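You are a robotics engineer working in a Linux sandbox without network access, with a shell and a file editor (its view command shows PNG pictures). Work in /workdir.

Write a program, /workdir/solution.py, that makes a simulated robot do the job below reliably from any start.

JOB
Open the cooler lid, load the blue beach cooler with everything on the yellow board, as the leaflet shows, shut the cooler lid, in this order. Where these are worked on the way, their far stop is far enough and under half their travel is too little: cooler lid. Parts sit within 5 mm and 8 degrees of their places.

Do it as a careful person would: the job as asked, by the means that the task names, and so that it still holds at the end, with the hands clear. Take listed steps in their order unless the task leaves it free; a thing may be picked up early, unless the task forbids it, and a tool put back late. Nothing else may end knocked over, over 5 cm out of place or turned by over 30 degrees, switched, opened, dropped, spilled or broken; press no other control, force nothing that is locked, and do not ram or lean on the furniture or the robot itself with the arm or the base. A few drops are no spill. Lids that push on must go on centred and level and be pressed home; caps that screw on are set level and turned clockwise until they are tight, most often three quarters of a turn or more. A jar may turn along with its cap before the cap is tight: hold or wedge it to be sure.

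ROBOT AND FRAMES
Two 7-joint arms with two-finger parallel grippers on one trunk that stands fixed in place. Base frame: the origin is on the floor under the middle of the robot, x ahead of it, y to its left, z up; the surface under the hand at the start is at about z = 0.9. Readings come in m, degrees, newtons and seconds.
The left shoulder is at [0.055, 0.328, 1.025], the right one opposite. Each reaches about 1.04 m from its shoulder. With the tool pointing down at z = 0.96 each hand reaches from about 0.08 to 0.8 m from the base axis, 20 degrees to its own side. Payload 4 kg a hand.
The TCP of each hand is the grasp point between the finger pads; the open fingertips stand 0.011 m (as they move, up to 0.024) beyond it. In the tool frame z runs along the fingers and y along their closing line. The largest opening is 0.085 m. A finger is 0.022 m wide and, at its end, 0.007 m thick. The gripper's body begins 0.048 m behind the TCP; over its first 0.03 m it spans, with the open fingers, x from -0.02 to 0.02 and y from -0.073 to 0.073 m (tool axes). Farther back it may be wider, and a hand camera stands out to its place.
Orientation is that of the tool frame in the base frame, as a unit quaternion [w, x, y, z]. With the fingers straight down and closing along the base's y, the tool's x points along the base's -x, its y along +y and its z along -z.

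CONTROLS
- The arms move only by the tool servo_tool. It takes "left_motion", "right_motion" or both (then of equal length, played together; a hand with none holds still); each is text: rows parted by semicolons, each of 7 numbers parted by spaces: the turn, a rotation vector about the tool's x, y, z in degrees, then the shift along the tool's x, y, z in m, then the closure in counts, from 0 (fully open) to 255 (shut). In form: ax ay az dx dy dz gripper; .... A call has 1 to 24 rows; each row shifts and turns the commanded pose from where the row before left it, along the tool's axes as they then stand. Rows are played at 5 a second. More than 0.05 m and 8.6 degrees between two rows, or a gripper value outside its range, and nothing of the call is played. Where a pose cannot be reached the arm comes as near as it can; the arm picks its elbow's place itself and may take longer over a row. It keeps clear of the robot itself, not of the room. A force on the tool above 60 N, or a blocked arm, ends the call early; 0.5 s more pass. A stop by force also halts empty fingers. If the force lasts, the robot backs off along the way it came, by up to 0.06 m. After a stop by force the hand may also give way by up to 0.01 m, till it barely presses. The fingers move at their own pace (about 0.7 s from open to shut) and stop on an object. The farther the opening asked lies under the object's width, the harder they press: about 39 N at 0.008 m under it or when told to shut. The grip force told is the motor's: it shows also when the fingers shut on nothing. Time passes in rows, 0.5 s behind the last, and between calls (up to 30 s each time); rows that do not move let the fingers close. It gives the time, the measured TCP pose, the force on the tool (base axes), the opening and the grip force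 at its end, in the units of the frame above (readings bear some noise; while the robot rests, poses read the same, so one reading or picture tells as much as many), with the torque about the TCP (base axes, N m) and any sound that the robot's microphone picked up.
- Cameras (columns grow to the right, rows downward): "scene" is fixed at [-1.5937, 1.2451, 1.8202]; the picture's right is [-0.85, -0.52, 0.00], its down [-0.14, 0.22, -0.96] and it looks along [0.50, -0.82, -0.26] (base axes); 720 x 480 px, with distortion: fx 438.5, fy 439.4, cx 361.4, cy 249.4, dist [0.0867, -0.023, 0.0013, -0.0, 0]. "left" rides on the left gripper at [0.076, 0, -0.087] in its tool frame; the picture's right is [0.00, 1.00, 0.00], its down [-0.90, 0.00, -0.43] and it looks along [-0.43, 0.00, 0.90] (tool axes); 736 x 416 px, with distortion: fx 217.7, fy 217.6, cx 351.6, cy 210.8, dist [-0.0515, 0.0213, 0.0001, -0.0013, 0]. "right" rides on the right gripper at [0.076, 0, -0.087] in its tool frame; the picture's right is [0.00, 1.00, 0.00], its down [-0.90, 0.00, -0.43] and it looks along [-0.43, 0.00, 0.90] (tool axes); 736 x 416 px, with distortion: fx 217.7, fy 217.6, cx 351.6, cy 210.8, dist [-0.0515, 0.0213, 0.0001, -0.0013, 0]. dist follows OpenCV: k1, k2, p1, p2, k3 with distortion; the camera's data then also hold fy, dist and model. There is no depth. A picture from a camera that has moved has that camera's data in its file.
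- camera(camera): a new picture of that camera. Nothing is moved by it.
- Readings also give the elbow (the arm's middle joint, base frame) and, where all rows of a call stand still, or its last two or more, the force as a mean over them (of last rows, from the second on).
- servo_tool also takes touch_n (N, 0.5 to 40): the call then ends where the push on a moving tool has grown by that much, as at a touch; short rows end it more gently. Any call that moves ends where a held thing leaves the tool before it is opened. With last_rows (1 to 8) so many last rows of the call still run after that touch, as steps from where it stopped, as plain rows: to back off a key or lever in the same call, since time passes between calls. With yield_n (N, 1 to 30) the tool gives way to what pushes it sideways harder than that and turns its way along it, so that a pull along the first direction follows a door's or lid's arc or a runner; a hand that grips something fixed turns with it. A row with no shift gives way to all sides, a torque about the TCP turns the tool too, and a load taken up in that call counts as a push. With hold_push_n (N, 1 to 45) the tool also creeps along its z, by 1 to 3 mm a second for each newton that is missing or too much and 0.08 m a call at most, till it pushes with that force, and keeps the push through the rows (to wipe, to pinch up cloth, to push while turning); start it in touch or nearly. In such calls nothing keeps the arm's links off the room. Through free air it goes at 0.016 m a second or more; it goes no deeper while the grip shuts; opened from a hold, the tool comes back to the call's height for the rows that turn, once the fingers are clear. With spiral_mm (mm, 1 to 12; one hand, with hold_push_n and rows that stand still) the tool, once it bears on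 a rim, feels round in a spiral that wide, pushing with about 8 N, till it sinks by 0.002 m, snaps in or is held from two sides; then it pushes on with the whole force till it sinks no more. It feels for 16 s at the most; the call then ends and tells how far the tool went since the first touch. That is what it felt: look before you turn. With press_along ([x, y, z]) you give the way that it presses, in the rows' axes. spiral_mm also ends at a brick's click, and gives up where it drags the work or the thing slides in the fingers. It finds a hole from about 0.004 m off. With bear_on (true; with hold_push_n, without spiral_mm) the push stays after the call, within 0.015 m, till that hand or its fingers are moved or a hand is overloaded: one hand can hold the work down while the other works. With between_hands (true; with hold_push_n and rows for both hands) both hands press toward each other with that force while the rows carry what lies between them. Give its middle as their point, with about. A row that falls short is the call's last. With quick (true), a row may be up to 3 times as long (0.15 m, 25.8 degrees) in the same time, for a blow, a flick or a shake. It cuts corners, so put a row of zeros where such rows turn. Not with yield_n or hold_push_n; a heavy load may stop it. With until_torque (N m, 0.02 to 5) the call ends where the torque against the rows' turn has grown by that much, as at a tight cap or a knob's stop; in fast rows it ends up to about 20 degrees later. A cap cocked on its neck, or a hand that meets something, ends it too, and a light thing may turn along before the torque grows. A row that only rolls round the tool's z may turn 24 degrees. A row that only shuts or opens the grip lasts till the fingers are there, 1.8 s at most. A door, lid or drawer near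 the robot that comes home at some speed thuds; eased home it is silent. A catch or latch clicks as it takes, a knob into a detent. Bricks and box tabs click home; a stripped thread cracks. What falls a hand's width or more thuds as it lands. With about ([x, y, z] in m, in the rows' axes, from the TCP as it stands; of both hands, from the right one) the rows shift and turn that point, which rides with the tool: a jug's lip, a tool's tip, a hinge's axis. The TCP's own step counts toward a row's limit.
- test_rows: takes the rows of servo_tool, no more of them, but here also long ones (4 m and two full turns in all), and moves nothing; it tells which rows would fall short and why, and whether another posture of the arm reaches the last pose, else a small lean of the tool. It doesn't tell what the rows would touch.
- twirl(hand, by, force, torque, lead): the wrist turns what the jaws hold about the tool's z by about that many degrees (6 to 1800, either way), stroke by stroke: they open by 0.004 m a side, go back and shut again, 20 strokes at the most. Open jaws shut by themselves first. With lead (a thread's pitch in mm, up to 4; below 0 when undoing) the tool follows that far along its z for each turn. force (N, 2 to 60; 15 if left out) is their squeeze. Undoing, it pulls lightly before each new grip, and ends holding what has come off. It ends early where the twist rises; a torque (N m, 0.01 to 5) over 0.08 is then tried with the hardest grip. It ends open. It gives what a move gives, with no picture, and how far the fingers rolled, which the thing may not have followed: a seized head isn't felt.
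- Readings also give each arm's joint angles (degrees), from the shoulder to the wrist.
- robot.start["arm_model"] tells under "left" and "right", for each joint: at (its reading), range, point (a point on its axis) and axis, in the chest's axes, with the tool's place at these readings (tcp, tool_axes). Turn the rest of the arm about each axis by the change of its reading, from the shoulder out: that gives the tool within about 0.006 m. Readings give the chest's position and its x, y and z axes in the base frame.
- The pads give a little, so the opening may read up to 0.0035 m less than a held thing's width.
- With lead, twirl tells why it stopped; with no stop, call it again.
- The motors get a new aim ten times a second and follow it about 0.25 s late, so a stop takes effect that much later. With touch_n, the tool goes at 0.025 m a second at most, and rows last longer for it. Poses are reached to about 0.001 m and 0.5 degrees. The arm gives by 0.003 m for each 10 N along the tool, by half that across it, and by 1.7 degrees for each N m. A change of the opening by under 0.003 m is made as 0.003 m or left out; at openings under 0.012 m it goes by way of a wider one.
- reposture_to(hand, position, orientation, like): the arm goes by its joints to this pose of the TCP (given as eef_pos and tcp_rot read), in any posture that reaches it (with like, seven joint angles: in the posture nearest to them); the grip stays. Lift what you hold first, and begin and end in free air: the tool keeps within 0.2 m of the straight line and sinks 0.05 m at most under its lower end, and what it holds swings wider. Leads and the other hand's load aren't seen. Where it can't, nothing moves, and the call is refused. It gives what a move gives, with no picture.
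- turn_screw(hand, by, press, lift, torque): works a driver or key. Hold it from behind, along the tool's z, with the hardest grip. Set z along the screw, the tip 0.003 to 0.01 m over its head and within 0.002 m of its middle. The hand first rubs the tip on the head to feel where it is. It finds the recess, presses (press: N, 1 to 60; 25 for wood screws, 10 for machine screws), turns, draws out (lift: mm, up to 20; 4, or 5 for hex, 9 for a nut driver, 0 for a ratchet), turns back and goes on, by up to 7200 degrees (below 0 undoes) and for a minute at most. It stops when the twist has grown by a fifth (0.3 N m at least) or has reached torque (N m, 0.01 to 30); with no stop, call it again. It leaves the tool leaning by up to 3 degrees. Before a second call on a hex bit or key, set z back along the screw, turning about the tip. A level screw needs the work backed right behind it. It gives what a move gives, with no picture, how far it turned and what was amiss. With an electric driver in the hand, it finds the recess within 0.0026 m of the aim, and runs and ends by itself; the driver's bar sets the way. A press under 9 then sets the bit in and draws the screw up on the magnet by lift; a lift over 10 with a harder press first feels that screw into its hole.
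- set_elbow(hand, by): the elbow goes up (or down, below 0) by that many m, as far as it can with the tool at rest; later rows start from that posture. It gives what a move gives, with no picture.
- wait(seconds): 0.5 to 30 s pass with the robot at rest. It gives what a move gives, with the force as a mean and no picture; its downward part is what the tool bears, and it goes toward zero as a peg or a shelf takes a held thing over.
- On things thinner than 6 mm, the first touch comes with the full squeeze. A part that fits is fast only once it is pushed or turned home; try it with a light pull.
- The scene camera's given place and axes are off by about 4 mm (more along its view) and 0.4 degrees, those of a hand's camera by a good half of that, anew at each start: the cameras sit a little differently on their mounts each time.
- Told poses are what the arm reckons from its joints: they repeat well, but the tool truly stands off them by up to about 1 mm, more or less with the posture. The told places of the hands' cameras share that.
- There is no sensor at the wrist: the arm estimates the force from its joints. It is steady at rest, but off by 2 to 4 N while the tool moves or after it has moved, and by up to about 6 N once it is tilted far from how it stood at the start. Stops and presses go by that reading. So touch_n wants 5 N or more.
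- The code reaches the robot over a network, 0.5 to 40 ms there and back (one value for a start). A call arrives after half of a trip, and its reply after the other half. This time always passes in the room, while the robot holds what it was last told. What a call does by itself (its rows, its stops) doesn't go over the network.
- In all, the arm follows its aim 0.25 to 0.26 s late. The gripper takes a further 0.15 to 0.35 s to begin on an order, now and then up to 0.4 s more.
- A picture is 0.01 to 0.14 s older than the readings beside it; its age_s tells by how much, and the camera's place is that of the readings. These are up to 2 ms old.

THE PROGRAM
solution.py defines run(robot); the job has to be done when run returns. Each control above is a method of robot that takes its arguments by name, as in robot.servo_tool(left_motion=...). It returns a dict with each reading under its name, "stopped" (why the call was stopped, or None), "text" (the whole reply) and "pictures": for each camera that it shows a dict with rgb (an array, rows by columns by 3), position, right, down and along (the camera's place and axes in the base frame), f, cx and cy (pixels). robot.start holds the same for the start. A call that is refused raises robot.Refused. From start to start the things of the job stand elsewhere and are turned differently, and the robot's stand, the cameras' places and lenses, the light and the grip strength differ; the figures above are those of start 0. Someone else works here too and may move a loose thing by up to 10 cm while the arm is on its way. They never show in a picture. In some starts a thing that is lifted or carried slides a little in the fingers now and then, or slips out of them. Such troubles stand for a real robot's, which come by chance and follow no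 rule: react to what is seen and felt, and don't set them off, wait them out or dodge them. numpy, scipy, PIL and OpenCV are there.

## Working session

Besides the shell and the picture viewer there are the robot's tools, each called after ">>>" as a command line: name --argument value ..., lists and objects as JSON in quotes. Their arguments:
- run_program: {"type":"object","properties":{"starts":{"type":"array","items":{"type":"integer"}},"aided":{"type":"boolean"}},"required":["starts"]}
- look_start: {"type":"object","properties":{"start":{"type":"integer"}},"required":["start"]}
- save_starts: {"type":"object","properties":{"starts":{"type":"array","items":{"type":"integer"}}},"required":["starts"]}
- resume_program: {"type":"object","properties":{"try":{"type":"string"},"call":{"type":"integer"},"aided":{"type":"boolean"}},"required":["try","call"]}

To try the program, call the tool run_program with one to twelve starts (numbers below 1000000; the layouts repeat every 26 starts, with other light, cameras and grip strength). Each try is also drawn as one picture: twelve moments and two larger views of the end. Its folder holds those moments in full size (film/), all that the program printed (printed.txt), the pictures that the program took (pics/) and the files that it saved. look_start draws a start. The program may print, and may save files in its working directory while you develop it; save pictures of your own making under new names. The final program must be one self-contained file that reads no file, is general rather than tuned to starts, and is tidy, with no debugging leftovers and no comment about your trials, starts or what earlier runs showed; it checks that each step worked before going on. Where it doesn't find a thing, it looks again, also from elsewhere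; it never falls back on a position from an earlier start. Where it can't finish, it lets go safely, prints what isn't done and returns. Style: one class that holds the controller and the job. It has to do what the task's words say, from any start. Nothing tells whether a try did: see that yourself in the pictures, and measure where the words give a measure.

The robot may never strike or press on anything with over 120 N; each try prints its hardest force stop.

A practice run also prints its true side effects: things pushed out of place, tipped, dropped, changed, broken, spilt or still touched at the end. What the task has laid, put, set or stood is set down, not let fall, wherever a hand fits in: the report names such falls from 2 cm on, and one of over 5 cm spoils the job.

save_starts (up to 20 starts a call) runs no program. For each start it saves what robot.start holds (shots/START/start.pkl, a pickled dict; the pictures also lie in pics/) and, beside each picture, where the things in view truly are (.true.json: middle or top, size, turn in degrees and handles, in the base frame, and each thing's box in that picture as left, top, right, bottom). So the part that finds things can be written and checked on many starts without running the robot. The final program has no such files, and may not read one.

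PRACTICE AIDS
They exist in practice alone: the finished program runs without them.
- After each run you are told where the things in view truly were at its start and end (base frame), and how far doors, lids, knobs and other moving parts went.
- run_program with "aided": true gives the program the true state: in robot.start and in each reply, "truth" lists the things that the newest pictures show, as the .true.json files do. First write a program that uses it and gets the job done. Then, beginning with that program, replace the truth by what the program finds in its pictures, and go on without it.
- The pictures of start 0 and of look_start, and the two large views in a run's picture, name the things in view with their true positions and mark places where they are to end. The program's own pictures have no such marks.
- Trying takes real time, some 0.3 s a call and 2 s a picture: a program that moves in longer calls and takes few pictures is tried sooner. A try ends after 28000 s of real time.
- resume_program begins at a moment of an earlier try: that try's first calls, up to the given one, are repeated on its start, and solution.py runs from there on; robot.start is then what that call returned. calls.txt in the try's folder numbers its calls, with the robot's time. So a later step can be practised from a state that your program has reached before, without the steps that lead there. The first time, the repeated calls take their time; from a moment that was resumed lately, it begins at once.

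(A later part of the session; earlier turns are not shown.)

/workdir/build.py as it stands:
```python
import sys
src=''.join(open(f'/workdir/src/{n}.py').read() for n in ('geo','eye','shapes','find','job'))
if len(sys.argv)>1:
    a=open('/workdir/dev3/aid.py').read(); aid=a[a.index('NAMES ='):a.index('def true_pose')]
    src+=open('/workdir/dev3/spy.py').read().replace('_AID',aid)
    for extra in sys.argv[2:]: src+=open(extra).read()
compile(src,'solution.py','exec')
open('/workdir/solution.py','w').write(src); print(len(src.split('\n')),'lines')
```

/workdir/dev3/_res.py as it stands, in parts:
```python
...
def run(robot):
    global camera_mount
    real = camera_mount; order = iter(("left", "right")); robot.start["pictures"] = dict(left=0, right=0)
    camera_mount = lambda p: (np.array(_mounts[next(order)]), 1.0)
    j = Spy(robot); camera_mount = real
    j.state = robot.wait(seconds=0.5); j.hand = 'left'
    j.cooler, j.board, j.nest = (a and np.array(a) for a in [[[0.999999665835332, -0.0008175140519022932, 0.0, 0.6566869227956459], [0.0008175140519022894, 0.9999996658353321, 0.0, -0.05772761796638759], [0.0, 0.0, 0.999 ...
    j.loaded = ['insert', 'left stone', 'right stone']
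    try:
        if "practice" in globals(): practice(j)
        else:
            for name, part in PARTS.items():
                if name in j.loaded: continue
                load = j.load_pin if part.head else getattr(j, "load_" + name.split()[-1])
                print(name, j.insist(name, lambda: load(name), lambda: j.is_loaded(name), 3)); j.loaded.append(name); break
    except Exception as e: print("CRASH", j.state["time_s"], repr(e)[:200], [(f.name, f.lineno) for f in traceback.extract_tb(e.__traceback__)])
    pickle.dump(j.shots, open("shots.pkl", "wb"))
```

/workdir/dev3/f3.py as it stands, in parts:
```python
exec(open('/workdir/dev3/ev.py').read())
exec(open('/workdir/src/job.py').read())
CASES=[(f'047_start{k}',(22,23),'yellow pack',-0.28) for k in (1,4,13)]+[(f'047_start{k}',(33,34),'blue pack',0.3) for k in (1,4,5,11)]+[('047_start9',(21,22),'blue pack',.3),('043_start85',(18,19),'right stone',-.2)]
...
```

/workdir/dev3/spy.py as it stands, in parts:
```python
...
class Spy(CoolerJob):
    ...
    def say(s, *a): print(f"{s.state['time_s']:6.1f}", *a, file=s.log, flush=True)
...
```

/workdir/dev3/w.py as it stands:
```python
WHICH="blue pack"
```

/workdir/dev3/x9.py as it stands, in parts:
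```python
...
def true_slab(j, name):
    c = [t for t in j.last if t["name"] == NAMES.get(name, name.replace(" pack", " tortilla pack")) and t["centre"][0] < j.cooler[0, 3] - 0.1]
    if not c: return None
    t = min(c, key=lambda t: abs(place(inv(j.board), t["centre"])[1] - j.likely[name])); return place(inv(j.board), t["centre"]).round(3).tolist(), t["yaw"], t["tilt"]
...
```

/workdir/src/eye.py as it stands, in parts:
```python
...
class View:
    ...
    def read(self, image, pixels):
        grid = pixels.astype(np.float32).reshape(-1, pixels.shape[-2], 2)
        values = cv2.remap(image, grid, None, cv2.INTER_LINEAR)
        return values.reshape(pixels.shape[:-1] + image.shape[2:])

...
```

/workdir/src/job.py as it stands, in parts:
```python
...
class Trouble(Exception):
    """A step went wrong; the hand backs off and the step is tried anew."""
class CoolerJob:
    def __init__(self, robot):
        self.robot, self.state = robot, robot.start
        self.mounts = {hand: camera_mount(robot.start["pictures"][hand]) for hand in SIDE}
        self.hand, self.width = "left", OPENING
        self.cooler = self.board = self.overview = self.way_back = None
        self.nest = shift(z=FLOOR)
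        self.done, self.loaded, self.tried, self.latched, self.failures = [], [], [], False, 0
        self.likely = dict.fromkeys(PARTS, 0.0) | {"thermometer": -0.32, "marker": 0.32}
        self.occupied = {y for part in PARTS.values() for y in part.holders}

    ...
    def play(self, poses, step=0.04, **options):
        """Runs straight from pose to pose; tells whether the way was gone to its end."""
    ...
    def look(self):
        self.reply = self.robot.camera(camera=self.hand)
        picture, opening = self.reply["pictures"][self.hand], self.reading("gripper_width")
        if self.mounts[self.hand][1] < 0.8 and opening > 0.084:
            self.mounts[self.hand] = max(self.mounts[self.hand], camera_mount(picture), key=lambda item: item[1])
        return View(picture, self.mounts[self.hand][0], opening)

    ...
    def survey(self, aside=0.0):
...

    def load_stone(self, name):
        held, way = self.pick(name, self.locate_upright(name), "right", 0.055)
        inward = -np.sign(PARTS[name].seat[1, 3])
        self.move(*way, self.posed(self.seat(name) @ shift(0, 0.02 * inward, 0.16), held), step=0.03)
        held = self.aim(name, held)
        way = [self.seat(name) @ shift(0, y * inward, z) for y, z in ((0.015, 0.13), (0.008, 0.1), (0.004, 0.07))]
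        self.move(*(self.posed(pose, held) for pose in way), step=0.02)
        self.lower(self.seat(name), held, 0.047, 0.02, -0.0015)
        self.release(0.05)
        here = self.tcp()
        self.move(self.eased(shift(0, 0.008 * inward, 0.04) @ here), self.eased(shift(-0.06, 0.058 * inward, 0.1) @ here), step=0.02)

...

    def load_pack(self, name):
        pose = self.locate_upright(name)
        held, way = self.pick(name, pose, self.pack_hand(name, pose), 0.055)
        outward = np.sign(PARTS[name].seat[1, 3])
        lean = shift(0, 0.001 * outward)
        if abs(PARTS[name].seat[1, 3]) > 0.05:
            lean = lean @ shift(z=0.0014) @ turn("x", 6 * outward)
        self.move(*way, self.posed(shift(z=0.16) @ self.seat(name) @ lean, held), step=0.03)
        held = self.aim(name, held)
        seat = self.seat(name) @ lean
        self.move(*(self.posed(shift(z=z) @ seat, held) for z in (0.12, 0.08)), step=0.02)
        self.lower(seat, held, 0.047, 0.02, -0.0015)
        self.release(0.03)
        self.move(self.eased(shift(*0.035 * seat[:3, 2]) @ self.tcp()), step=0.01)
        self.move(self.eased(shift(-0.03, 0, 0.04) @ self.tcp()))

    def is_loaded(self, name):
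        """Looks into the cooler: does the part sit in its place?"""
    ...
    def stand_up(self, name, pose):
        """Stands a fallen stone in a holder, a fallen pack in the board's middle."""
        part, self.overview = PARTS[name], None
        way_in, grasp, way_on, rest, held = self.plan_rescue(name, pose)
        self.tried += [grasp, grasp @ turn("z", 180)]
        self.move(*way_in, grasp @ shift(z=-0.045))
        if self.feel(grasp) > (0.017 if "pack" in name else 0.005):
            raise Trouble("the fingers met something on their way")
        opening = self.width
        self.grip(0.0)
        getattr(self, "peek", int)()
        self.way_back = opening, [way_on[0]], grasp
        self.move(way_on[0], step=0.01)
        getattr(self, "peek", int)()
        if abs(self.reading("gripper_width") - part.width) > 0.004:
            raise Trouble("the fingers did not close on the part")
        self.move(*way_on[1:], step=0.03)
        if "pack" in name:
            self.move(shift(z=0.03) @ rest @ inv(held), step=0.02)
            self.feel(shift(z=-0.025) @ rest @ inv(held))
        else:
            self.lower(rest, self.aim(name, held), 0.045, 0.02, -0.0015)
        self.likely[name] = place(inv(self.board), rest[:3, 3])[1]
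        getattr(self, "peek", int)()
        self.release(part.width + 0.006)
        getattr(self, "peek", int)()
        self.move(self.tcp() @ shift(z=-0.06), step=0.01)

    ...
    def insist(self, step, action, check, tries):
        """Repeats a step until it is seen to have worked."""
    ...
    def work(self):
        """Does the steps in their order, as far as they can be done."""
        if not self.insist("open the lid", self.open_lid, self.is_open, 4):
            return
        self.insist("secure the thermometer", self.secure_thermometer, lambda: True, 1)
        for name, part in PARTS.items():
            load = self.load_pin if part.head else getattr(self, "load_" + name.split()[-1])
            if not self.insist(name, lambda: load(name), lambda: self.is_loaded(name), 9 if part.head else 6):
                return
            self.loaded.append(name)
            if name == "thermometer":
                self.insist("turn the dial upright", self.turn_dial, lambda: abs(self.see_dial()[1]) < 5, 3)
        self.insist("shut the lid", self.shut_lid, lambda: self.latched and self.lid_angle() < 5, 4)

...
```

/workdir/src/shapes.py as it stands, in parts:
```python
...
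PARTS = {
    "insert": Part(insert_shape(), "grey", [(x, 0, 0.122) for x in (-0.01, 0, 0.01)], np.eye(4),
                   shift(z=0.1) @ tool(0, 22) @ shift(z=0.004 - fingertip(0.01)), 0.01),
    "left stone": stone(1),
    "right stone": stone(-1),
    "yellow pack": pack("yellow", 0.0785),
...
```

View /workdir/v/a.png

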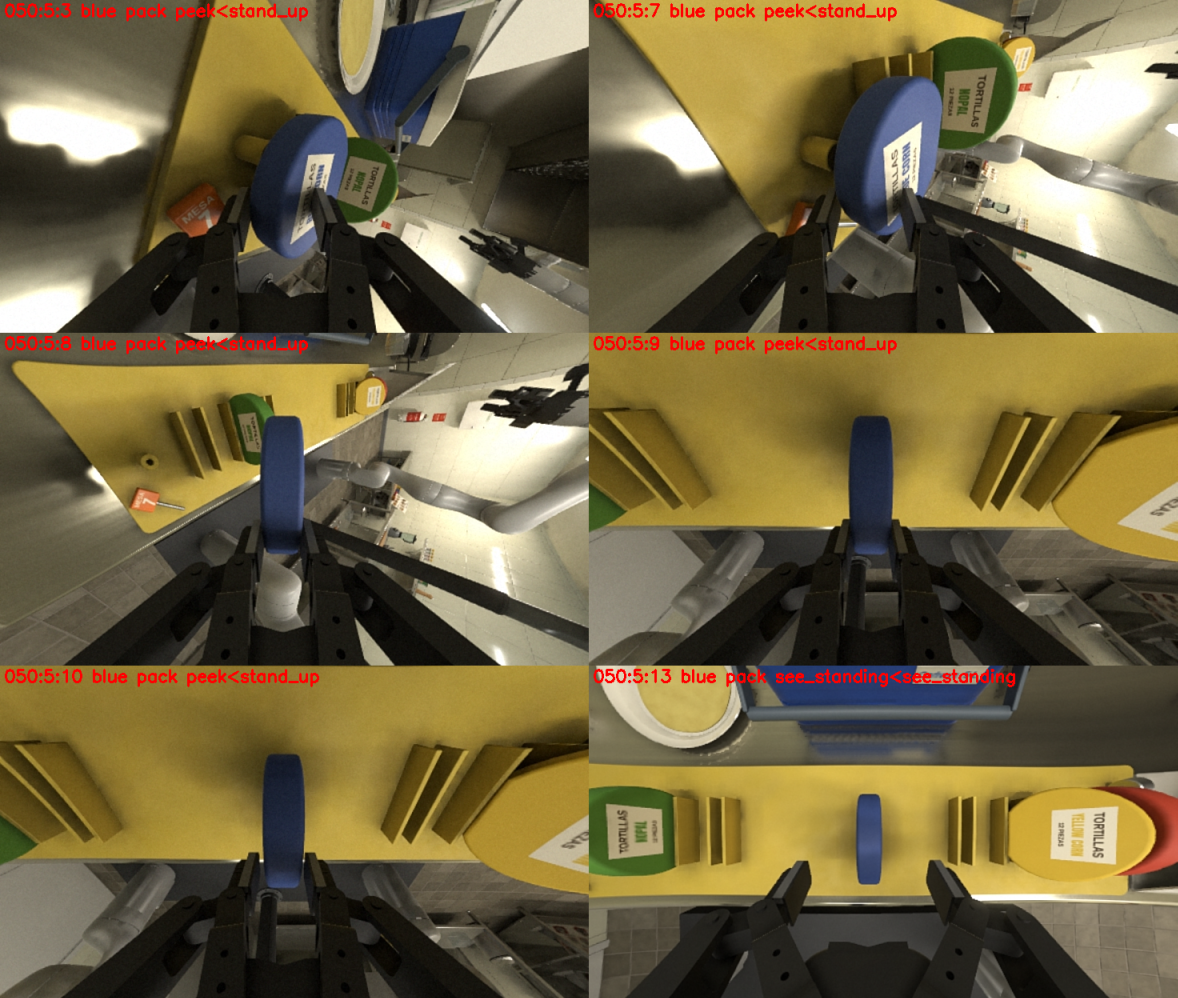

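```bash
cd /workdir; python3 - <<'E'
p='src/job.py'; t=open(p).read()
def rep(a,b):
    global t
    assert t.count(a)==1,(a,t.count(a)); t=t.replace(a,b)
rep('''        self.move(way_on[0], step=0.01)
''','''        self.play(way_on[:1], step=0.01)
''')
rep('''        self.move(*way_on[1:], step=0.03)
''','''        self.move(*way_on, step=0.03)
''')
open(p,'w').write(t)
E
cat > dev3/x10.py <<'E'
_move = Spy.move
def move(s, *poses, step=0.04):
    if sys._getframe(1).f_code.co_name in ("load_stone", "load_pack") and s.drops > 0 and len(poses) == 3 and step == 0.03:
        s.drops -= 1; rows = s.rows(poses, step, 7.5); k = int(s.rng.integers(*DROP_ROWS))
        rows = rows[:k] + [r.rsplit(" ", 1)[0] + " 60" for r in rows[k:k + 3]]
        s.state = s.robot.servo_tool(**{f"{s.hand}_motion": "; ".join(rows)}); s.way_back = None; s.width = 0.065
        s.state = s.robot.wait(seconds=1); s.quiet = True
        raise Trouble(f"staged {k}")
    _move(s, *poses, step=step)
Spy.move = move
DROP_ROWS = (0, 6)
def back_off(s):
    if getattr(s, "quiet", False): s.quiet = False; CoolerJob.back_off(s)
    else: _back(s)
_back = Spy.back_off; Spy.back_off = back_off
_su2 = Spy.stand_up
def stand_up2(s, name, pose): s.drops = 0; _su2(s, name, pose)
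Spy.stand_up = stand_up2
Spy.peek = lambda s: (s.look(), s.say("     peek", true_slab(s, s.step)))
def run(robot):
    j = Spy(robot); j.rng = np.random.default_rng(int(abs(robot.start["pictures"]["left"]["f"]) * 1000) + SEED); j.drops = 0
    try:
        j.insist("open the lid", j.open_lid, j.is_open, 4)
        for name, part in list(PARTS.items())[:7]:
            load = getattr(j, "load_" + name.split()[-1]); j.drops = 0 if name == "insert" else 2
            if j.insist(name, lambda: load(name), lambda: j.is_loaded(name), 7): j.loaded.append(name)
            else:
                j.survey(); print("FAILED", name, true_slab(j, name)); j.overview = None
    except Exception as e: print("CRASH", j.state["time_s"], repr(e)[:200], [(f.name, f.lineno) for f in traceback.extract_tb(e.__traceback__)])
    pickle.dump(j.shots, open("shots.pkl", "wb"))
E
echo 'SEED=0' > dev3/w.py; python3 build.py spy dev3/x9.py dev3/x10.py dev3/w.py
```

```text
1585 lines
```

>>> run_program --starts '[2,3,6,7]' --aided true

```text
start 2: the program ran to its end; ended at 1165 s after 575 calls; force stops 0; side effects: cl stone0 was dropped, not set down; cl red was dropped, not set down; cl yellow was dropped, not set down; cl blue was dropped, not set down; cl stone1 was dropped, not set down; picture: runs/051_start2/film.png
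truly, at the start (base frame, m): cooler lid middle [0.603, -0.105, 1.078], turned to -0.0 degrees (shut 0.0, open 108.0); cooler insert middle [0.333, -0.017, 0.973], turned -91.0 degrees; warming stone middle [0.335, 0.163, 0.965], turned -91.0 degrees; warming stone middle [0.331, -0.197, 0.965], turned -91.0 degrees; yellow tortilla pack middle [0.33, -0.272, 0.965], turned -91.0 degrees; blue tortilla pack middle [0.337, 0.318, 0.965], turned -91.0 degrees; red tortilla pack middle [0.329, -0.352, 0.965], turned -91.0 degrees; green tortilla pack middle [0.336, 0.238, 0.965], turned -91.0 degrees; dial thermometer middle [0.385, -0.404, 0.928], turned 98.0 degrees; table marker middle [0.317, 0.385, 0.918], turned 13.0 degrees; dial middle [0.54, 0.44, 0.948], turned to 0.0 degrees (shut 0.0, open 355.0); kitchen timer middle [0.54, 0.44, 0.917], turned -100.0 degrees; cooler handle middle [0.507, -0.105, 1.0], turned to 112.0 degrees (shut 112.0, open 0.0); tortilla middle [0.565, 0.2, 0.906], its own corners [[0.618, 0.155, 0.906], [0.61, 0.253, 0.906], [0.511, 0.245, 0.906], [0.52, 0.146, 0.906]], 100% lying open; white plate middle [0.565, 0.2, 0.91], turned -90.0 degrees; press lever middle [0.659, -0.359, 0.939], turned to 183.0 degrees (shut 0.0, open 183.0)
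truly, at the end (base frame, m): cooler lid middle [0.756, -0.106, 1.166], turned to 108.0 degrees (shut 0.0, open 108.0); cooler insert middle [0.605, -0.106, 0.979], turned -90.0 degrees; warming stone middle [0.606, 0.004, 0.991], turned 90.0 degrees; warming stone middle [0.606, -0.216, 0.991], turned -90.0 degrees; yellow tortilla pack middle [0.606, -0.027, 0.991], turned -90.0 degrees; blue tortilla pack middle [0.605, -0.071, 0.991], turned -90.0 degrees; red tortilla pack middle [0.333, -0.264, 0.957], turned 84.0 degrees; green tortilla pack middle [0.605, -0.185, 0.991], turned -90.0 degrees; dial thermometer middle [0.385, -0.406, 0.928], turned 98.0 degrees; table marker middle [0.317, 0.385, 0.918], turned 13.0 degrees; yellow parts board middle [0.333, -0.017, 0.922], turned -91.0 degrees; cooler handle middle [0.506, -0.105, 1.0], turned to 112.0 degrees (shut 112.0, open 0.0); beach cooler middle [0.604, -0.105, 0.982], turned -90.0 degrees; dial middle [0.54, 0.44, 0.948], turned to 0.0 degrees (shut 0.0, open 355.0)
truly, parts that move: cooler lid turns from 0 (shut) to 108 (open) degrees: -0 at the start, -0 to 108 on the way, 108 at the end; dial turns from 0 (shut) to 355 (open) degrees: 0 at the start, 0 to 0 on the way, 0 at the end; cooler handle turns from 112 (shut) to 0 (open) degrees: 112 at the start, 112 to 112 on the way, 112 at the end; press lever turns from 0 (shut) to 183 (open) degrees: 183 at the start, 183 to 183 on the way, 183 at the end; middle drawer slides from 0 (shut) to 380 (open) mm: 0 at the start, 0 to 0 on the way, 0 at the end; left drawer slides from 0 (shut) to 380 (open) mm: 0 at the start, 0 to 0 on the way, 0 at the end; kitchen scale tare button slides from 0 (shut) to 2 (open) mm: -0 at the start, -0 to -0 on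 the way, -0 at the end
left stone: staged 4
  fallen left stone shot 14 [0.006 0.099 0.918] 90 ([0.007, 0.101, 0.918], -97.0, 90)
left stone: the left stone does not sit in the fingers as it was taken
   at 188 shot 17 load_stone>locate_upright>stand_up2>stand_up>stand_up>aim>aim
  fallen left stone shot 20 [0.007 0.051 0.92 ] 91 ([0.007, 0.053, 0.918], -74.0, 90)
right stone: staged 4
right stone: staged 3
yellow pack: staged 3
  fallen yellow pack shot 50 [-0.028 -0.207  0.954] 91 ([-0.029, -0.207, 0.956], -94.0, 90)
blue pack: staged 2
  fallen blue pack shot 64 [-0.012  0.378  0.953] 92 ([-0.013, 0.38, 0.955], 89.0, 92)
green pack: staged 3
  fallen green pack shot 78 [-0.063  0.14   0.944] 113 ([-0.064, 0.142, 0.945], 68.0, 114)
red pack: staged 5
  fallen red pack shot 92 [ 0.003 -0.246  0.955] 89 ([0.001, -0.246, 0.956], 84.0, 90)
red pack: the left hand did not get where it was sent
   at 860 shot 92 load_pack>locate_upright>stand_up2>stand_up>stand_up>plan_rescue>approach>travel>move>move
  fallen red pack shot 95 [ 0.003 -0.246  0.956] 89 ([0.001, -0.246, 0.956], 84.0, 90)
red pack: the left hand did not get where it was sent
   at 916 shot 95 load_pack>locate_upright>stand_up2>stand_up>stand_up>plan_rescue>approach>travel>move>move
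  fallen red pack shot 98 [ 0.003 -0.247  0.955] 89 ([0.001, -0.246, 0.956], 84.0, 90)
red pack: the left hand did not get where it was sent
   at 973 shot 98 load_pack>locate_upright>stand_up2>stand_up>stand_up>plan_rescue>approach>travel>move>move
  fallen red pack shot 101 [ 0.003 -0.246  0.955] 89 ([0.001, -0.246, 0.956], 84.0, 90)
red pack: the left hand did not get where it was sent
   at 1031 shot 101 load_pack>locate_upright>stand_up2>stand_up>stand_up>plan_rescue>approach>travel>move>move
  fallen red pack shot 104 [ 0.003 -0.246  0.956] 89 ([0.001, -0.246, 0.956], 84.0, 90)
red pack: the left hand did not get where it was sent
   at 1090 shot 104 load_pack>locate_upright>stand_up2>stand_up>stand_up>plan_rescue>approach>travel>move>move
  fallen red pack shot 107 [ 0.003 -0.246  0.956] 89 ([0.001, -0.246, 0.956], 84.0, 90)
red pack: the left hand did not get where it was sent
   at 1149 shot 107 load_pack>locate_upright>stand_up2>stand_up>stand_up>plan_rescue>approach>travel>move>move
FAILED red pack ([0.001, -0.246, 0.956], 84.0, 90)

start 3: the program ran to its end; ended at 1691 s after 766 calls; force stops 0; side effects: cl green on the floor; cl gauge on the floor; cl yellow was dropped, not set down; cl green was dropped, not set down; cl stone0 was dropped, not set down; cl stone1 was dropped, not set down; picture: runs/051_start3/film.png
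truly, at the start (base frame, m): cooler lid middle [0.703, -0.255, 1.078], turned to -0.0 degrees (shut 0.0, open 108.0); cooler insert middle [0.437, -0.173, 0.973], turned -90.0 degrees; warming stone middle [0.436, 0.007, 0.965], turned -90.0 degrees; warming stone middle [0.439, -0.353, 0.965], turned -90.0 degrees; yellow tortilla pack middle [0.439, -0.428, 0.965], turned -90.0 degrees; blue tortilla pack middle [0.435, 0.162, 0.965], turned -90.0 degrees; red tortilla pack middle [0.44, -0.508, 0.965], turned -90.0 degrees; green tortilla pack middle [0.436, 0.082, 0.965], turned -90.0 degrees; dial thermometer middle [0.345, -0.439, 0.928], turned -152.0 degrees; table marker middle [0.371, 0.205, 0.918], turned -46.0 degrees; cooler handle middle [0.607, -0.255, 1.0], turned to 112.0 degrees (shut 112.0, open 0.0); yellow parts board middle [0.437, -0.173, 0.922], turned -90.0 degrees; dial middle [0.64, 0.29, 0.948], turned to 0.0 degrees (shut 0.0, open 355.0); kitchen timer middle [0.64, 0.29, 0.917], turned -100.0 degrees; beach cooler middle [0.705, -0.255, 0.982], turned -90.0 degrees; middle drawer middle [0.469, -0.368, 0.754], slid to 0.0 (shut 0.0, open 0.38)
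truly, at the end (base frame, m): cooler lid middle [0.859, -0.253, 1.166], turned to 108.0 degrees (shut 0.0, open 108.0); cooler insert middle [0.708, -0.253, 0.979], turned -90.0 degrees; warming stone middle [0.709, -0.143, 0.991], turned -90.0 degrees; warming stone middle [0.709, -0.362, 0.991], turned -89.0 degrees; yellow tortilla pack middle [0.709, -0.174, 0.991], turned -90.0 degrees; blue tortilla pack middle [0.708, -0.217, 0.991], turned 90.0 degrees; red tortilla pack middle [0.441, -0.42, 0.957], turned 86.0 degrees; green tortilla pack middle [0.459, -0.319, 0.013], turned 76.0 degrees; dial thermometer middle [0.017, -0.547, 0.029], turned -10.0 degrees; table marker middle [0.371, 0.205, 0.918], turned -46.0 degrees; yellow parts board middle [0.437, -0.173, 0.922], turned -90.0 degrees; cooler handle middle [0.609, -0.254, 1.0], turned to 112.0 degrees (shut 112.0, open 0.0); beach cooler middle [0.707, -0.254, 0.982], turned -90.0 degrees
truly, parts that move: cooler lid turns from 0 (shut) to 108 (open) degrees: -0 at the start, -0 to 108 on the way, 108 at the end; cooler handle turns from 112 (shut) to 0 (open) degrees: 112 at the start, 112 to 112 on the way, 112 at the end; dial turns from 0 (shut) to 355 (open) degrees: 0 at the start, 0 to 0 on the way, 0 at the end; middle drawer slides from 0 (shut) to 380 (open) mm: 0 at the start, 0 to 0 on the way, -0 at the end; press lever turns from 0 (shut) to 183 (open) degrees: 183 at the start, 183 to 183 on the way, 183 at the end; left drawer slides from 0 (shut) to 380 (open) mm: 0 at the start, 0 to 0 on the way, 0 at the end
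[-0.003, 0.132, 0.937], 90.0, 111)
right stone: the fingers did not close on the part
   at 424 shot 47 load_stone>locate_upright>stand_up2>stand_up>stand_up
  fallen right stone shot 50 [-0.001  0.135  0.941] 112 ([-0.003, 0.132, 0.937], 90.0, 111)
yellow pack: staged 3
yellow pack: staged 3
  fallen yellow pack shot 70 [-0.015 -0.282  0.976] 46 ([-0.015, -0.281, 0.975], -90.0, 44)
blue pack: staged 2
blue pack: staged 3
  fallen blue pack shot 89 [-0.033  0.339  0.955] 91 ([-0.035, 0.339, 0.956], -152.0, 90)
green pack: staged 5
green pack: the green pack was not found
   at 947 shot 112 load_pack>locate_upright>locate
green pack: the green pack was not found
   at 1030 shot 124 load_pack>locate_upright>locate
green pack: the green pack was not found
   at 1112 shot 136 load_pack>locate_upright>locate
green pack: the green pack was not found
   at 1193 shot 148 load_pack>locate_upright>locate
green pack: the green pack was not found
   at 1272 shot 160 load_pack>locate_upright>locate
green pack: the green pack was not found
   at 1352 shot 172 load_pack>locate_upright>locate
FAILED green pack ([0.02, -0.144, 0.012], 76.0, 90)
red pack: staged 1
red pack: staged 5
  fallen red pack shot 184 [ 0.002 -0.246  0.954] 92 ([0.001, -0.245, 0.956], 86.0, 90)
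red pack: the left hand did not get where it was sent
   at 1451 shot 184 load_pack>locate_upright>stand_up2>stand_up>stand_up>plan_rescue>approach>travel>move>move
  fallen red pack shot 187 [ 0.001 -0.246  0.955] 91 ([0.001, -0.245, 0.956], 86.0, 90)
red pack: the left hand did not get where it was sent
   at 1507 shot 187 load_pack>locate_upright>stand_up2>stand_up>stand_up>plan_rescue>approach>travel>move>move
  fallen red pack shot 190 [ 0.001 -0.246  0.956] 91 ([0.001, -0.245, 0.956], 86.0, 90)
red pack: the left hand did not get where it was sent
   at 1563 shot 190 load_pack>locate_upright>stand_up2>stand_up>stand_up>plan_rescue>approach>travel>move>move
  fallen red pack shot 193 [ 0.001 -0.246  0.954] 91 ([0.001, -0.245, 0.956], 86.0, 90)
red pack: the left hand did not get where it was sent
   at 1620 shot 193 load_pack>locate_upright>stand_up2>stand_up>stand_up>plan_rescue>approach>travel>move>move
  fallen red pack shot 196 [ 0.001 -0.245  0.955] 91 ([0.001, -0.245, 0.956], 86.0, 90)
red pack: the left hand did not get where it was sent
   at 1678 shot 196 load_pack>locate_upright>stand_up2>stand_up>stand_up>plan_rescue>approach>travel>move>move
FAILED red pack ([0.001, -0.245, 0.956], 86.0, 90)

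start 6: the program ran to its end; ended at 1362 s after 632 calls; force stops 0; side effects: cl yellow was dropped, not set down; cl stone0 was dropped, not set down; cl red was dropped, not set down; picture: runs/051_start6/film.png
truly, at the start (base frame, m): cooler lid middle [0.603, -0.205, 1.078], turned to -0.0 degrees (shut 0.0, open 108.0); cooler insert middle [0.324, -0.159, 0.973], turned 92.0 degrees; warming stone middle [0.34, 0.04, 0.965], turned -90.0 degrees; warming stone middle [0.34, -0.32, 0.965], turned -90.0 degrees; yellow tortilla pack middle [0.34, -0.395, 0.965], turned -90.0 degrees; blue tortilla pack middle [0.34, 0.195, 0.965], turned -90.0 degrees; red tortilla pack middle [0.34, -0.475, 0.965], turned -90.0 degrees; green tortilla pack middle [0.34, 0.115, 0.965], turned -90.0 degrees; dial thermometer middle [0.247, -0.479, 0.928], turned -22.0 degrees; table marker middle [0.4, 0.283, 0.918], turned 87.0 degrees; cooler handle middle [0.507, -0.205, 1.0], turned to 112.0 degrees (shut 112.0, open 0.0); dial middle [0.54, 0.34, 0.948], turned to 0.0 degrees (shut 0.0, open 355.0); kitchen timer middle [0.54, 0.34, 0.917], turned -100.0 degrees; yellow parts board middle [0.34, -0.14, 0.922], turned -90.0 degrees; beach cooler middle [0.605, -0.205, 0.982], turned -90.0 degrees; press lever middle [0.659, -0.459, 0.939], turned to 183.0 degrees (shut 0.0, open 183.0)
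truly, at the end (base frame, m): cooler lid middle [0.756, -0.204, 1.166], turned to 108.0 degrees (shut 0.0, open 108.0); cooler insert middle [0.605, -0.205, 0.979], turned 90.0 degrees; warming stone middle [0.605, -0.095, 0.991], turned 90.0 degrees; warming stone middle [0.332, -0.267, 0.937], turned 90.0 degrees; yellow tortilla pack middle [0.605, -0.126, 0.991], turned -90.0 degrees; blue tortilla pack middle [0.339, 0.154, 0.965], turned -89.0 degrees; red tortilla pack middle [0.604, -0.24, 0.991], turned -90.0 degrees; green tortilla pack middle [0.34, 0.115, 0.965], turned -90.0 degrees; dial thermometer middle [0.249, -0.48, 0.928], turned -22.0 degrees; table marker middle [0.4, 0.283, 0.918], turned 87.0 degrees; cooler handle middle [0.507, -0.203, 1.0], turned to 112.0 degrees (shut 112.0, open 0.0); beach cooler middle [0.605, -0.204, 0.982], turned -90.0 degrees; yellow parts board middle [0.34, -0.14, 0.922], turned -90.0 degrees; press lever middle [0.659, -0.459, 0.939], turned to 183.0 degrees (shut 0.0, open 183.0); tortilla middle [0.565, 0.1, 0.906], its own corners [[0.618, 0.055, 0.906], [0.61, 0.153, 0.906], [0.511, 0.145, 0.906], [0.52, 0.046, 0.906]], 100% lying open; white plate middle [0.565, 0.1, 0.91], turned -90.0 degrees
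truly, parts that move: cooler lid turns from 0 (shut) to 108 (open) degrees: -0 at the start, -0 to 108 on the way, 108 at the end; cooler handle turns from 112 (shut) to 0 (open) degrees: 112 at the start, 112 to 112 on the way, 112 at the end; dial turns from 0 (shut) to 355 (open) degrees: 0 at the start, 0 to 0 on the way, 0 at the end; press lever turns from 0 (shut) to 183 (open) degrees: 183 at the start, 183 to 183 on the way, 183 at the end; middle drawer slides from 0 (shut) to 380 (open) mm: 0 at the start, 0 to 0 on the way, 0 at the end; left drawer slides from 0 (shut) to 380 (open) mm: 0 at the start, 0 to 0 on the way, 0 at the end
plan_rescue>approach>travel>move>move
  fallen right stone shot 40 [-0.01  -0.127  0.936] 110 ([-0.01, -0.127, 0.936], 90.0, 110)
right stone: the left hand did not get where it was sent
   at 428 shot 40 load_stone>locate_upright>stand_up2>stand_up>stand_up>plan_rescue>approach>travel>move>move
  fallen right stone shot 43 [-0.01  -0.127  0.936] 110 ([-0.01, -0.127, 0.936], 90.0, 110)
right stone: the left hand did not get where it was sent
   at 477 shot 43 load_stone>locate_upright>stand_up2>stand_up>stand_up>plan_rescue>approach>travel>move>move
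  fallen right stone shot 46 [-0.01  -0.127  0.936] 110 ([-0.01, -0.127, 0.936], 90.0, 110)
right stone: the left hand did not get where it was sent
   at 525 shot 46 load_stone>locate_upright>stand_up2>stand_up>stand_up>plan_rescue>approach>travel>move>move
  fallen right stone shot 49 [-0.01  -0.128  0.937] 110 ([-0.01, -0.127, 0.936], 90.0, 110)
right stone: the left hand did not get where it was sent
   at 572 shot 49 load_stone>locate_upright>stand_up2>stand_up>stand_up>plan_rescue>approach>travel>move>move
FAILED right stone ([-0.01, -0.127, 0.936], 90.0, 110)
yellow pack: staged 3
yellow pack: staged 2
blue pack: staged 3
blue pack: the fingers met something on their way
   at 742 shot 73 load_pack>pick>take
blue pack: the fingers met something on their way
   at 788 shot 78 load_pack>pick>take
blue pack: the fingers met something on their way
   at 830 shot 83 load_pack>pick>take
blue pack: the fingers met something on their way
   at 876 shot 88 load_pack>pick>take
blue pack: the fingers met something on their way
   at 920 shot 93 load_pack>pick>take
blue pack: the fingers met something on their way
   at 963 shot 98 load_pack>pick>take
FAILED blue pack ([-0.002, 0.294, 0.964], -89.0, 0)
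green pack: the fingers met something on their way
   at 978 shot 102 load_pack>pick>take
green pack: the fingers met something on their way
   at 1022 shot 107 load_pack>pick>take
green pack: the fingers met something on their way
   at 1067 shot 112 load_pack>pick>take
green pack: the fingers met something on their way
   at 1111 shot 117 load_pack>pick>take
green pack: the fingers met something on their way
   at 1162 shot 122 load_pack>pick>take
green pack: the fingers met something on their way
   at 1206 shot 127 load_pack>pick>take
green pack: the fingers met something on their way
   at 1254 shot 132 load_pack>pick>take
FAILED green pack ([-0.001, 0.255, 0.964], -90.0, 0)
red pack: staged 5
red pack: staged 1

start 7: the program ran to its end; ended at 1681 s after 757 calls; force stops 0; side effects: cl stone0 was dropped, not set down; cl stone1 was dropped, not set down; cl blue was dropped, not set down; picture: runs/051_start7/film.png
truly, at the start (base frame, m): cooler lid middle [0.603, -0.055, 1.078], turned to -0.0 degrees (shut 0.0, open 108.0); cooler insert middle [0.336, -0.012, 0.973], turned -169.0 degrees; warming stone middle [0.332, 0.183, 0.965], turned -90.0 degrees; warming stone middle [0.335, -0.177, 0.965], turned -90.0 degrees; yellow tortilla pack middle [0.335, -0.252, 0.965], turned -90.0 degrees; blue tortilla pack middle [0.331, 0.338, 0.965], turned -90.0 degrees; red tortilla pack middle [0.336, -0.332, 0.965], turned -90.0 degrees; green tortilla pack middle [0.332, 0.258, 0.965], turned -90.0 degrees; dial thermometer middle [0.263, -0.43, 0.928], turned -153.0 degrees; table marker middle [0.234, 0.331, 0.923], turned -58.0 degrees; dial middle [0.54, 0.49, 0.948], turned to 0.0 degrees (shut 0.0, open 355.0); tortilla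 middle [0.565, 0.25, 0.906], its own corners [[0.618, 0.205, 0.906], [0.61, 0.303, 0.906], [0.511, 0.295, 0.906], [0.52, 0.196, 0.906]], 100% lying open; white plate middle [0.565, 0.25, 0.91], turned -90.0 degrees; kitchen timer middle [0.54, 0.49, 0.917], turned -100.0 degrees; cooler handle middle [0.507, -0.055, 1.0], turned to 112.0 degrees (shut 112.0, open 0.0); press lever middle [0.659, -0.309, 0.939], turned to 183.0 degrees (shut 0.0, open 183.0)
truly, at the end (base frame, m): cooler lid middle [0.757, -0.056, 1.166], turned to 108.0 degrees (shut 0.0, open 108.0); cooler insert middle [0.607, -0.057, 0.979], turned 90.0 degrees; warming stone middle [0.609, 0.053, 0.991], turned -90.0 degrees; warming stone middle [0.607, -0.166, 0.991], turned -90.0 degrees; yellow tortilla pack middle [0.326, -0.28, 0.977], turned -90.0 degrees; blue tortilla pack middle [0.32, 0.3, 0.965], turned -88.0 degrees; red tortilla pack middle [0.336, -0.336, 0.966], turned -90.0 degrees; green tortilla pack middle [0.332, 0.259, 0.965], turned -90.0 degrees; dial thermometer middle [0.265, -0.429, 0.928], turned -153.0 degrees; table marker middle [0.233, 0.331, 0.922], turned -58.0 degrees; yellow parts board middle [0.334, 0.003, 0.922], turned -90.0 degrees; cooler handle middle [0.507, -0.055, 1.0], turned to 112.0 degrees (shut 112.0, open 0.0); beach cooler middle [0.605, -0.056, 0.982], turned -90.0 degrees; dial middle [0.54, 0.49, 0.948], turned to 0.0 degrees (shut 0.0, open 355.0)
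truly, parts that move: cooler lid turns from 0 (shut) to 108 (open) degrees: -0 at the start, -0 to 108 on the way, 108 at the end; dial turns from 0 (shut) to 355 (open) degrees: 0 at the start, 0 to 0 on the way, 0 at the end; cooler handle turns from 112 (shut) to 0 (open) degrees: 112 at the start, 112 to 112 on the way, 112 at the end; press lever turns from 0 (shut) to 183 (open) degrees: 183 at the start, 183 to 183 on the way, 183 at the end; middle drawer slides from 0 (shut) to 380 (open) mm: 0 at the start, 0 to 0 on the way, 0 at the end; left drawer slides from 0 (shut) to 380 (open) mm: 0 at the start, 0 to 0 on the way, 0 at the end
, -0.282, 0.977], -90.0, 43)
yellow pack: the left hand did not get where it was sent
   at 612 shot 56 load_pack>locate_upright>stand_up2>stand_up>stand_up>plan_rescue>approach>travel>move>move
  fallen yellow pack shot 59 [-0.012 -0.283  0.977] 42 ([-0.013, -0.282, 0.977], -90.0, 43)
yellow pack: the left hand did not get where it was sent
   at 664 shot 59 load_pack>locate_upright>stand_up2>stand_up>stand_up>plan_rescue>approach>travel>move>move
FAILED yellow pack ([-0.013, -0.282, 0.977], -90.0, 43)
blue pack: staged 2
blue pack: staged 3
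blue pack: the fingers met something on their way
   at 892 shot 87 load_pack>pick>take
blue pack: the fingers met something on their way
   at 990 shot 99 load_pack>pick>take
blue pack: the fingers met something on their way
   at 1088 shot 111 load_pack>pick>take
blue pack: the fingers met something on their way
   at 1180 shot 123 load_pack>pick>take
blue pack: the fingers met something on their way
   at 1272 shot 135 load_pack>pick>take
FAILED blue pack ([-0.012, 0.298, 0.965], -88.0, 0)
green pack: the fingers met something on their way
   at 1291 shot 139 load_pack>pick>take
green pack: the fingers met something on their way
   at 1332 shot 144 load_pack>pick>take
green pack: the fingers met something on their way
   at 1361 shot 149 load_pack>pick>take
green pack: the fingers met something on their way
   at 1392 shot 154 load_pack>pick>take
green pack: the fingers met something on their way
   at 1423 shot 159 load_pack>pick>take
green pack: the fingers met something on their way
   at 1457 shot 164 load_pack>pick>take
green pack: the fingers met something on their way
   at 1484 shot 169 load_pack>pick>take
FAILED green pack ([-0.001, 0.256, 0.965], -90.0, 0)
1499 OFF standing red pack [ 1. -5. -0.] -5
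red pack: the fingers met something on their way
   at 1503 shot 173 load_pack>pick>take
1527 OFF standing red pack [ 1. -5. -0.] -6
red pack: the fingers met something on their way
   at 1530 shot 178 load_pack>pick>take
red pack: the fingers met something on their way
   at 1559 shot 183 load_pack>pick>take
red pack: the fingers met something on their way
   at 1588 shot 188 load_pack>pick>take
red pack: the fingers met something on their way
   at 1616 shot 193 load_pack>pick>take
red pack: the fingers met something on their way
   at 1646 shot 198 load_pack>pick>take
red pack: the fingers met something on their way
   at 1675 shot 203 load_pack>pick>take
FAILED red pack ([-0.003, -0.339, 0.966], -90.0, 6)
```

```bash
cd /workdir; grep -n -B4 "TROUBLE the left hand" runs/051_start2/log.txt | head -6 | cut -c1-300;  grep -n -B2 "TROUBLE the left hand" runs/051_start6/log.txt | head -3 | cut -c1-300; for s in 2 3 6 7; do echo == $s; grep -h "stone" runs/051_start$s/printed.txt | grep -v "^   at\|left hand" | uniq | head -12;  grep "STEP\|peek (\|slide" runs/051_start$s/log.txt | sed -n '/left stone/,/yellow/p' | cut -c1-120; done
```

```text
435- 825.2 move move r [ 0.285 -0.422  1.146] e [-0.6  0.1  0.9] F [0.2, 0.5, -0.8] w 0.0852 0.1 J [-20 -12  25 102 -19  91  42] 
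436- 825.2   LOOK 92 red pack locate_upright<load_pack
437- 847.7 unwind park r [ 0.35 -0.35  1.26] e [-0.5  1.6  0.1] F [-2.0, -1.5, 0.2] w 0.0852 0.1 J [-18 -11  -8  78  -4  98   3] 
438- 860.0 move move l [ 0.336 -0.268  1.16 ] e [ 0.3  2.8 -0.9] F [-0.1, 1.2, 0.3] w 0.0852 0.0 J [ 76  55 -22   4  49 112 -65]  left hand out of reach, approached as far as the arm can: row 4 (row 4: joint 4 at its end (1 is at the shoulder); short by 0.001 m and 5.0 
439: 860.0 TROUBLE the left hand did not get where it was sent ['load_pack', 'locate_upright', 'stand_up2', 'stand_up', 'stand_up', 'plan_rescue', 'approach', 'travel', 'move', 'move']
--
180- 323.3 unwind park r [ 0.35 -0.35  1.26] e [0.2 1.  0.3] F [1.3, -0.4, 0.4] w 0.0852 0.1 J [  1 -11   4  78   0  98  -2] 
181- 334.4 move move l [ 0.332 -0.271  1.16 ] e [-0.9  1.1 -0.7] F [0.7, 1.6, -1.5] w 0.0852 0.0 J [ 77  55 -24   4  53 112 -65]  left hand out of reach, approached as far as the arm can: row 4 (row 4: joint 4 at its end (1 is at the shoulder); short by 0.001 m and 5.0 
182: 334.4 TROUBLE the left hand did not get where it was sent ['load_stone', 'locate_upright', 'stand_up2', 'stand_up', 'stand_up', 'plan_rescue', 'approach', 'travel', 'move', 'move']
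== 2
left stone: staged 4
  fallen left stone shot 14 [0.006 0.099 0.918] 90 ([0.007, 0.101, 0.918], -97.0, 90)
left stone: the left stone does not sit in the fingers as it was taken
  fallen left stone shot 20 [0.007 0.051 0.92 ] 91 ([0.007, 0.053, 0.918], -74.0, 90)
right stone: staged 4
right stone: staged 3
 100.8 STEP left stone
 175.3      peek ([0.007, 0.101, 0.918], -85.0, 90)
 180.5      peek ([0.006, 0.083, 1.101], -91.0, 40)
 257.8      peek ([0.007, 0.053, 0.918], -151.0, 90)
 263.0      peek ([0.007, 0.053, 1.138], -120.0, 90)
 270.0      slide [ 0.  -1.6 -0.4 -2.5  0.1  0.1]
 276.7      peek ([-0.001, 0.183, 0.964], 89.0, 2)
 279.0      peek ([-0.001, 0.181, 0.964], 89.0, 1)
 301.4      slide [-0.5 -0.3 -1.2  0.   0.2  0.1]
 316.5 STEP right stone
 418.2      slide [-0.4 -0.3 -1.3 -0.1  0.1  0.1]
 433.3 STEP yellow pack
== 3
left stone: staged 4
  fallen left stone shot 14 [0.003 0.213 0.979] 42 ([0.002, 0.212, 0.979], -90.0, 41)
right stone: staged 4
  fallen right stone shot 29 [ 0.002 -0.128  0.937] 111 ([0.002, -0.128, 0.936], 90.0, 111)
264 OFF held right stone [-1. -4.  1.] 1
right stone: the right hand did not get where it was sent
  fallen right stone shot 45 [-0.     0.131  0.948] 104 ([-0.003, 0.132, 0.937], 90.0, 111)
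right stone: the fingers did not close on the part
  fallen right stone shot 50 [-0.001  0.135  0.941] 112 ([-0.003, 0.132, 0.937], 90.0, 111)
  90.7 STEP left stone
 151.7      peek ([0.004, 0.213, 0.979], -90.0, 41)
 154.9      peek ([0.004, 0.212, 1.103], -90.0, 41)
 156.8      slide [ 0.9  1.6 -1.3 -0.  -0.3  0.1]
 162.2      peek ([0.001, 0.181, 0.965], -90.0, 1)
 163.4      peek ([0.002, 0.182, 0.964], -90.0, 0)
 185.7      slide [-0.2 -0.7 -0.6 -0.1  0.1  0.1]
 200.6 STEP right stone
 254.5      peek ([0.002, -0.128, 0.936], 90.0, 111)
 259.7      peek ([0.0, -0.128, 1.158], 90.0, 111)
 263.7      slide [ 0.2  1.9  0.7 -1.   0.   0.2]
 270.5      peek ([0.0, 0.183, 0.964], -89.0, 1)
 272.1      peek ([0.0, 0.183, 0.964], -89.0, 0)
 419.2      peek ([-0.003, 0.132, 0.937], 90.0, 111)
 424.0      peek ([-0.003, 0.132, 0.937], 90.0, 111)
 471.0      peek ([-0.0, 0.132, 0.937], 90.0, 111)
 476.0      peek ([-0.001, 0.134, 1.156], 91.0, 111)
 479.9      slide [ 0.1 -5.1  4.   0.3  0.1  0.3]
 489.9      peek ([-0.002, -0.177, 0.965], -90.0, 2)
 491.7      peek ([-0.002, -0.179, 0.964], -90.0, 0)
 513.3      slide [ 0.1 -0.8 -1.  -0.3 -0.   0.2]
 528.1 STEP yellow pack
== 6
left stone: staged 4
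  fallen left stone shot 19 [0.023 0.101 0.917] 91 ([0.022, 0.101, 0.918], -62.0, 90)
205 SLOW lower left stone 33
right stone: staged 3
  fallen right stone shot 34 [-0.009 -0.127  0.936] 110 ([-0.01, -0.127, 0.936], 90.0, 110)
  fallen right stone shot 37 [-0.01  -0.127  0.936] 110 ([-0.01, -0.127, 0.936], 90.0, 110)
  fallen right stone shot 40 [-0.01  -0.127  0.936] 110 ([-0.01, -0.127, 0.936], 90.0, 110)
  fallen right stone shot 43 [-0.01  -0.127  0.936] 110 ([-0.01, -0.127, 0.936], 90.0, 110)
  fallen right stone shot 46 [-0.01  -0.127  0.936] 110 ([-0.01, -0.127, 0.936], 90.0, 110)
  fallen right stone shot 49 [-0.01  -0.128  0.937] 110 ([-0.01, -0.127, 0.936], 90.0, 110)
FAILED right stone ([-0.01, -0.127, 0.936], 90.0, 110)
  82.5 STEP left stone
 192.9      peek ([0.022, 0.101, 0.918], 42.0, 90)
 198.1      peek ([0.022, 0.101, 1.133], -72.0, 85)
 205.0      slide [ 1.1 -5.   0.8 -4.1 -0.4  0.1]
 237.7      peek ([0.0, 0.178, 0.964], 90.0, 2)
 239.3      peek ([0.0, 0.18, 0.964], 90.0, 0)
 262.2      slide [-0.4 -0.5 -1.7  0.6  0.1  0.2]
 278.2 STEP right stone
 588.5 STEP yellow pack
== 7
left stone: staged 4
  fallen left stone shot 14 [0.013 0.21  0.983] 38 ([0.013, 0.21, 0.981], -90.0, 39)
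161 SLOW lower left stone 14
right stone: staged 4
right stone: staged 3
 100.0 STEP left stone
 155.8      peek ([0.013, 0.21, 0.981], -90.0, 39)
 158.8      peek ([0.013, 0.21, 1.099], -89.0, 37)
 161.2      slide [ 0.1 -1.7 -1.2 -0.7 -0.   0. ]
 175.6      peek ([-0.002, 0.18, 0.965], -89.0, 1)
 177.2      peek ([-0.002, 0.181, 0.965], -89.0, 0)
 208.2      slide [-0.3  0.1  1.5 -0.   0.1 -0. ]
 223.7 STEP right stone
 323.3      slide [-0.1  1.6 -1.7  0.2  0.  -0. ]
 339.3 STEP yellow pack
```

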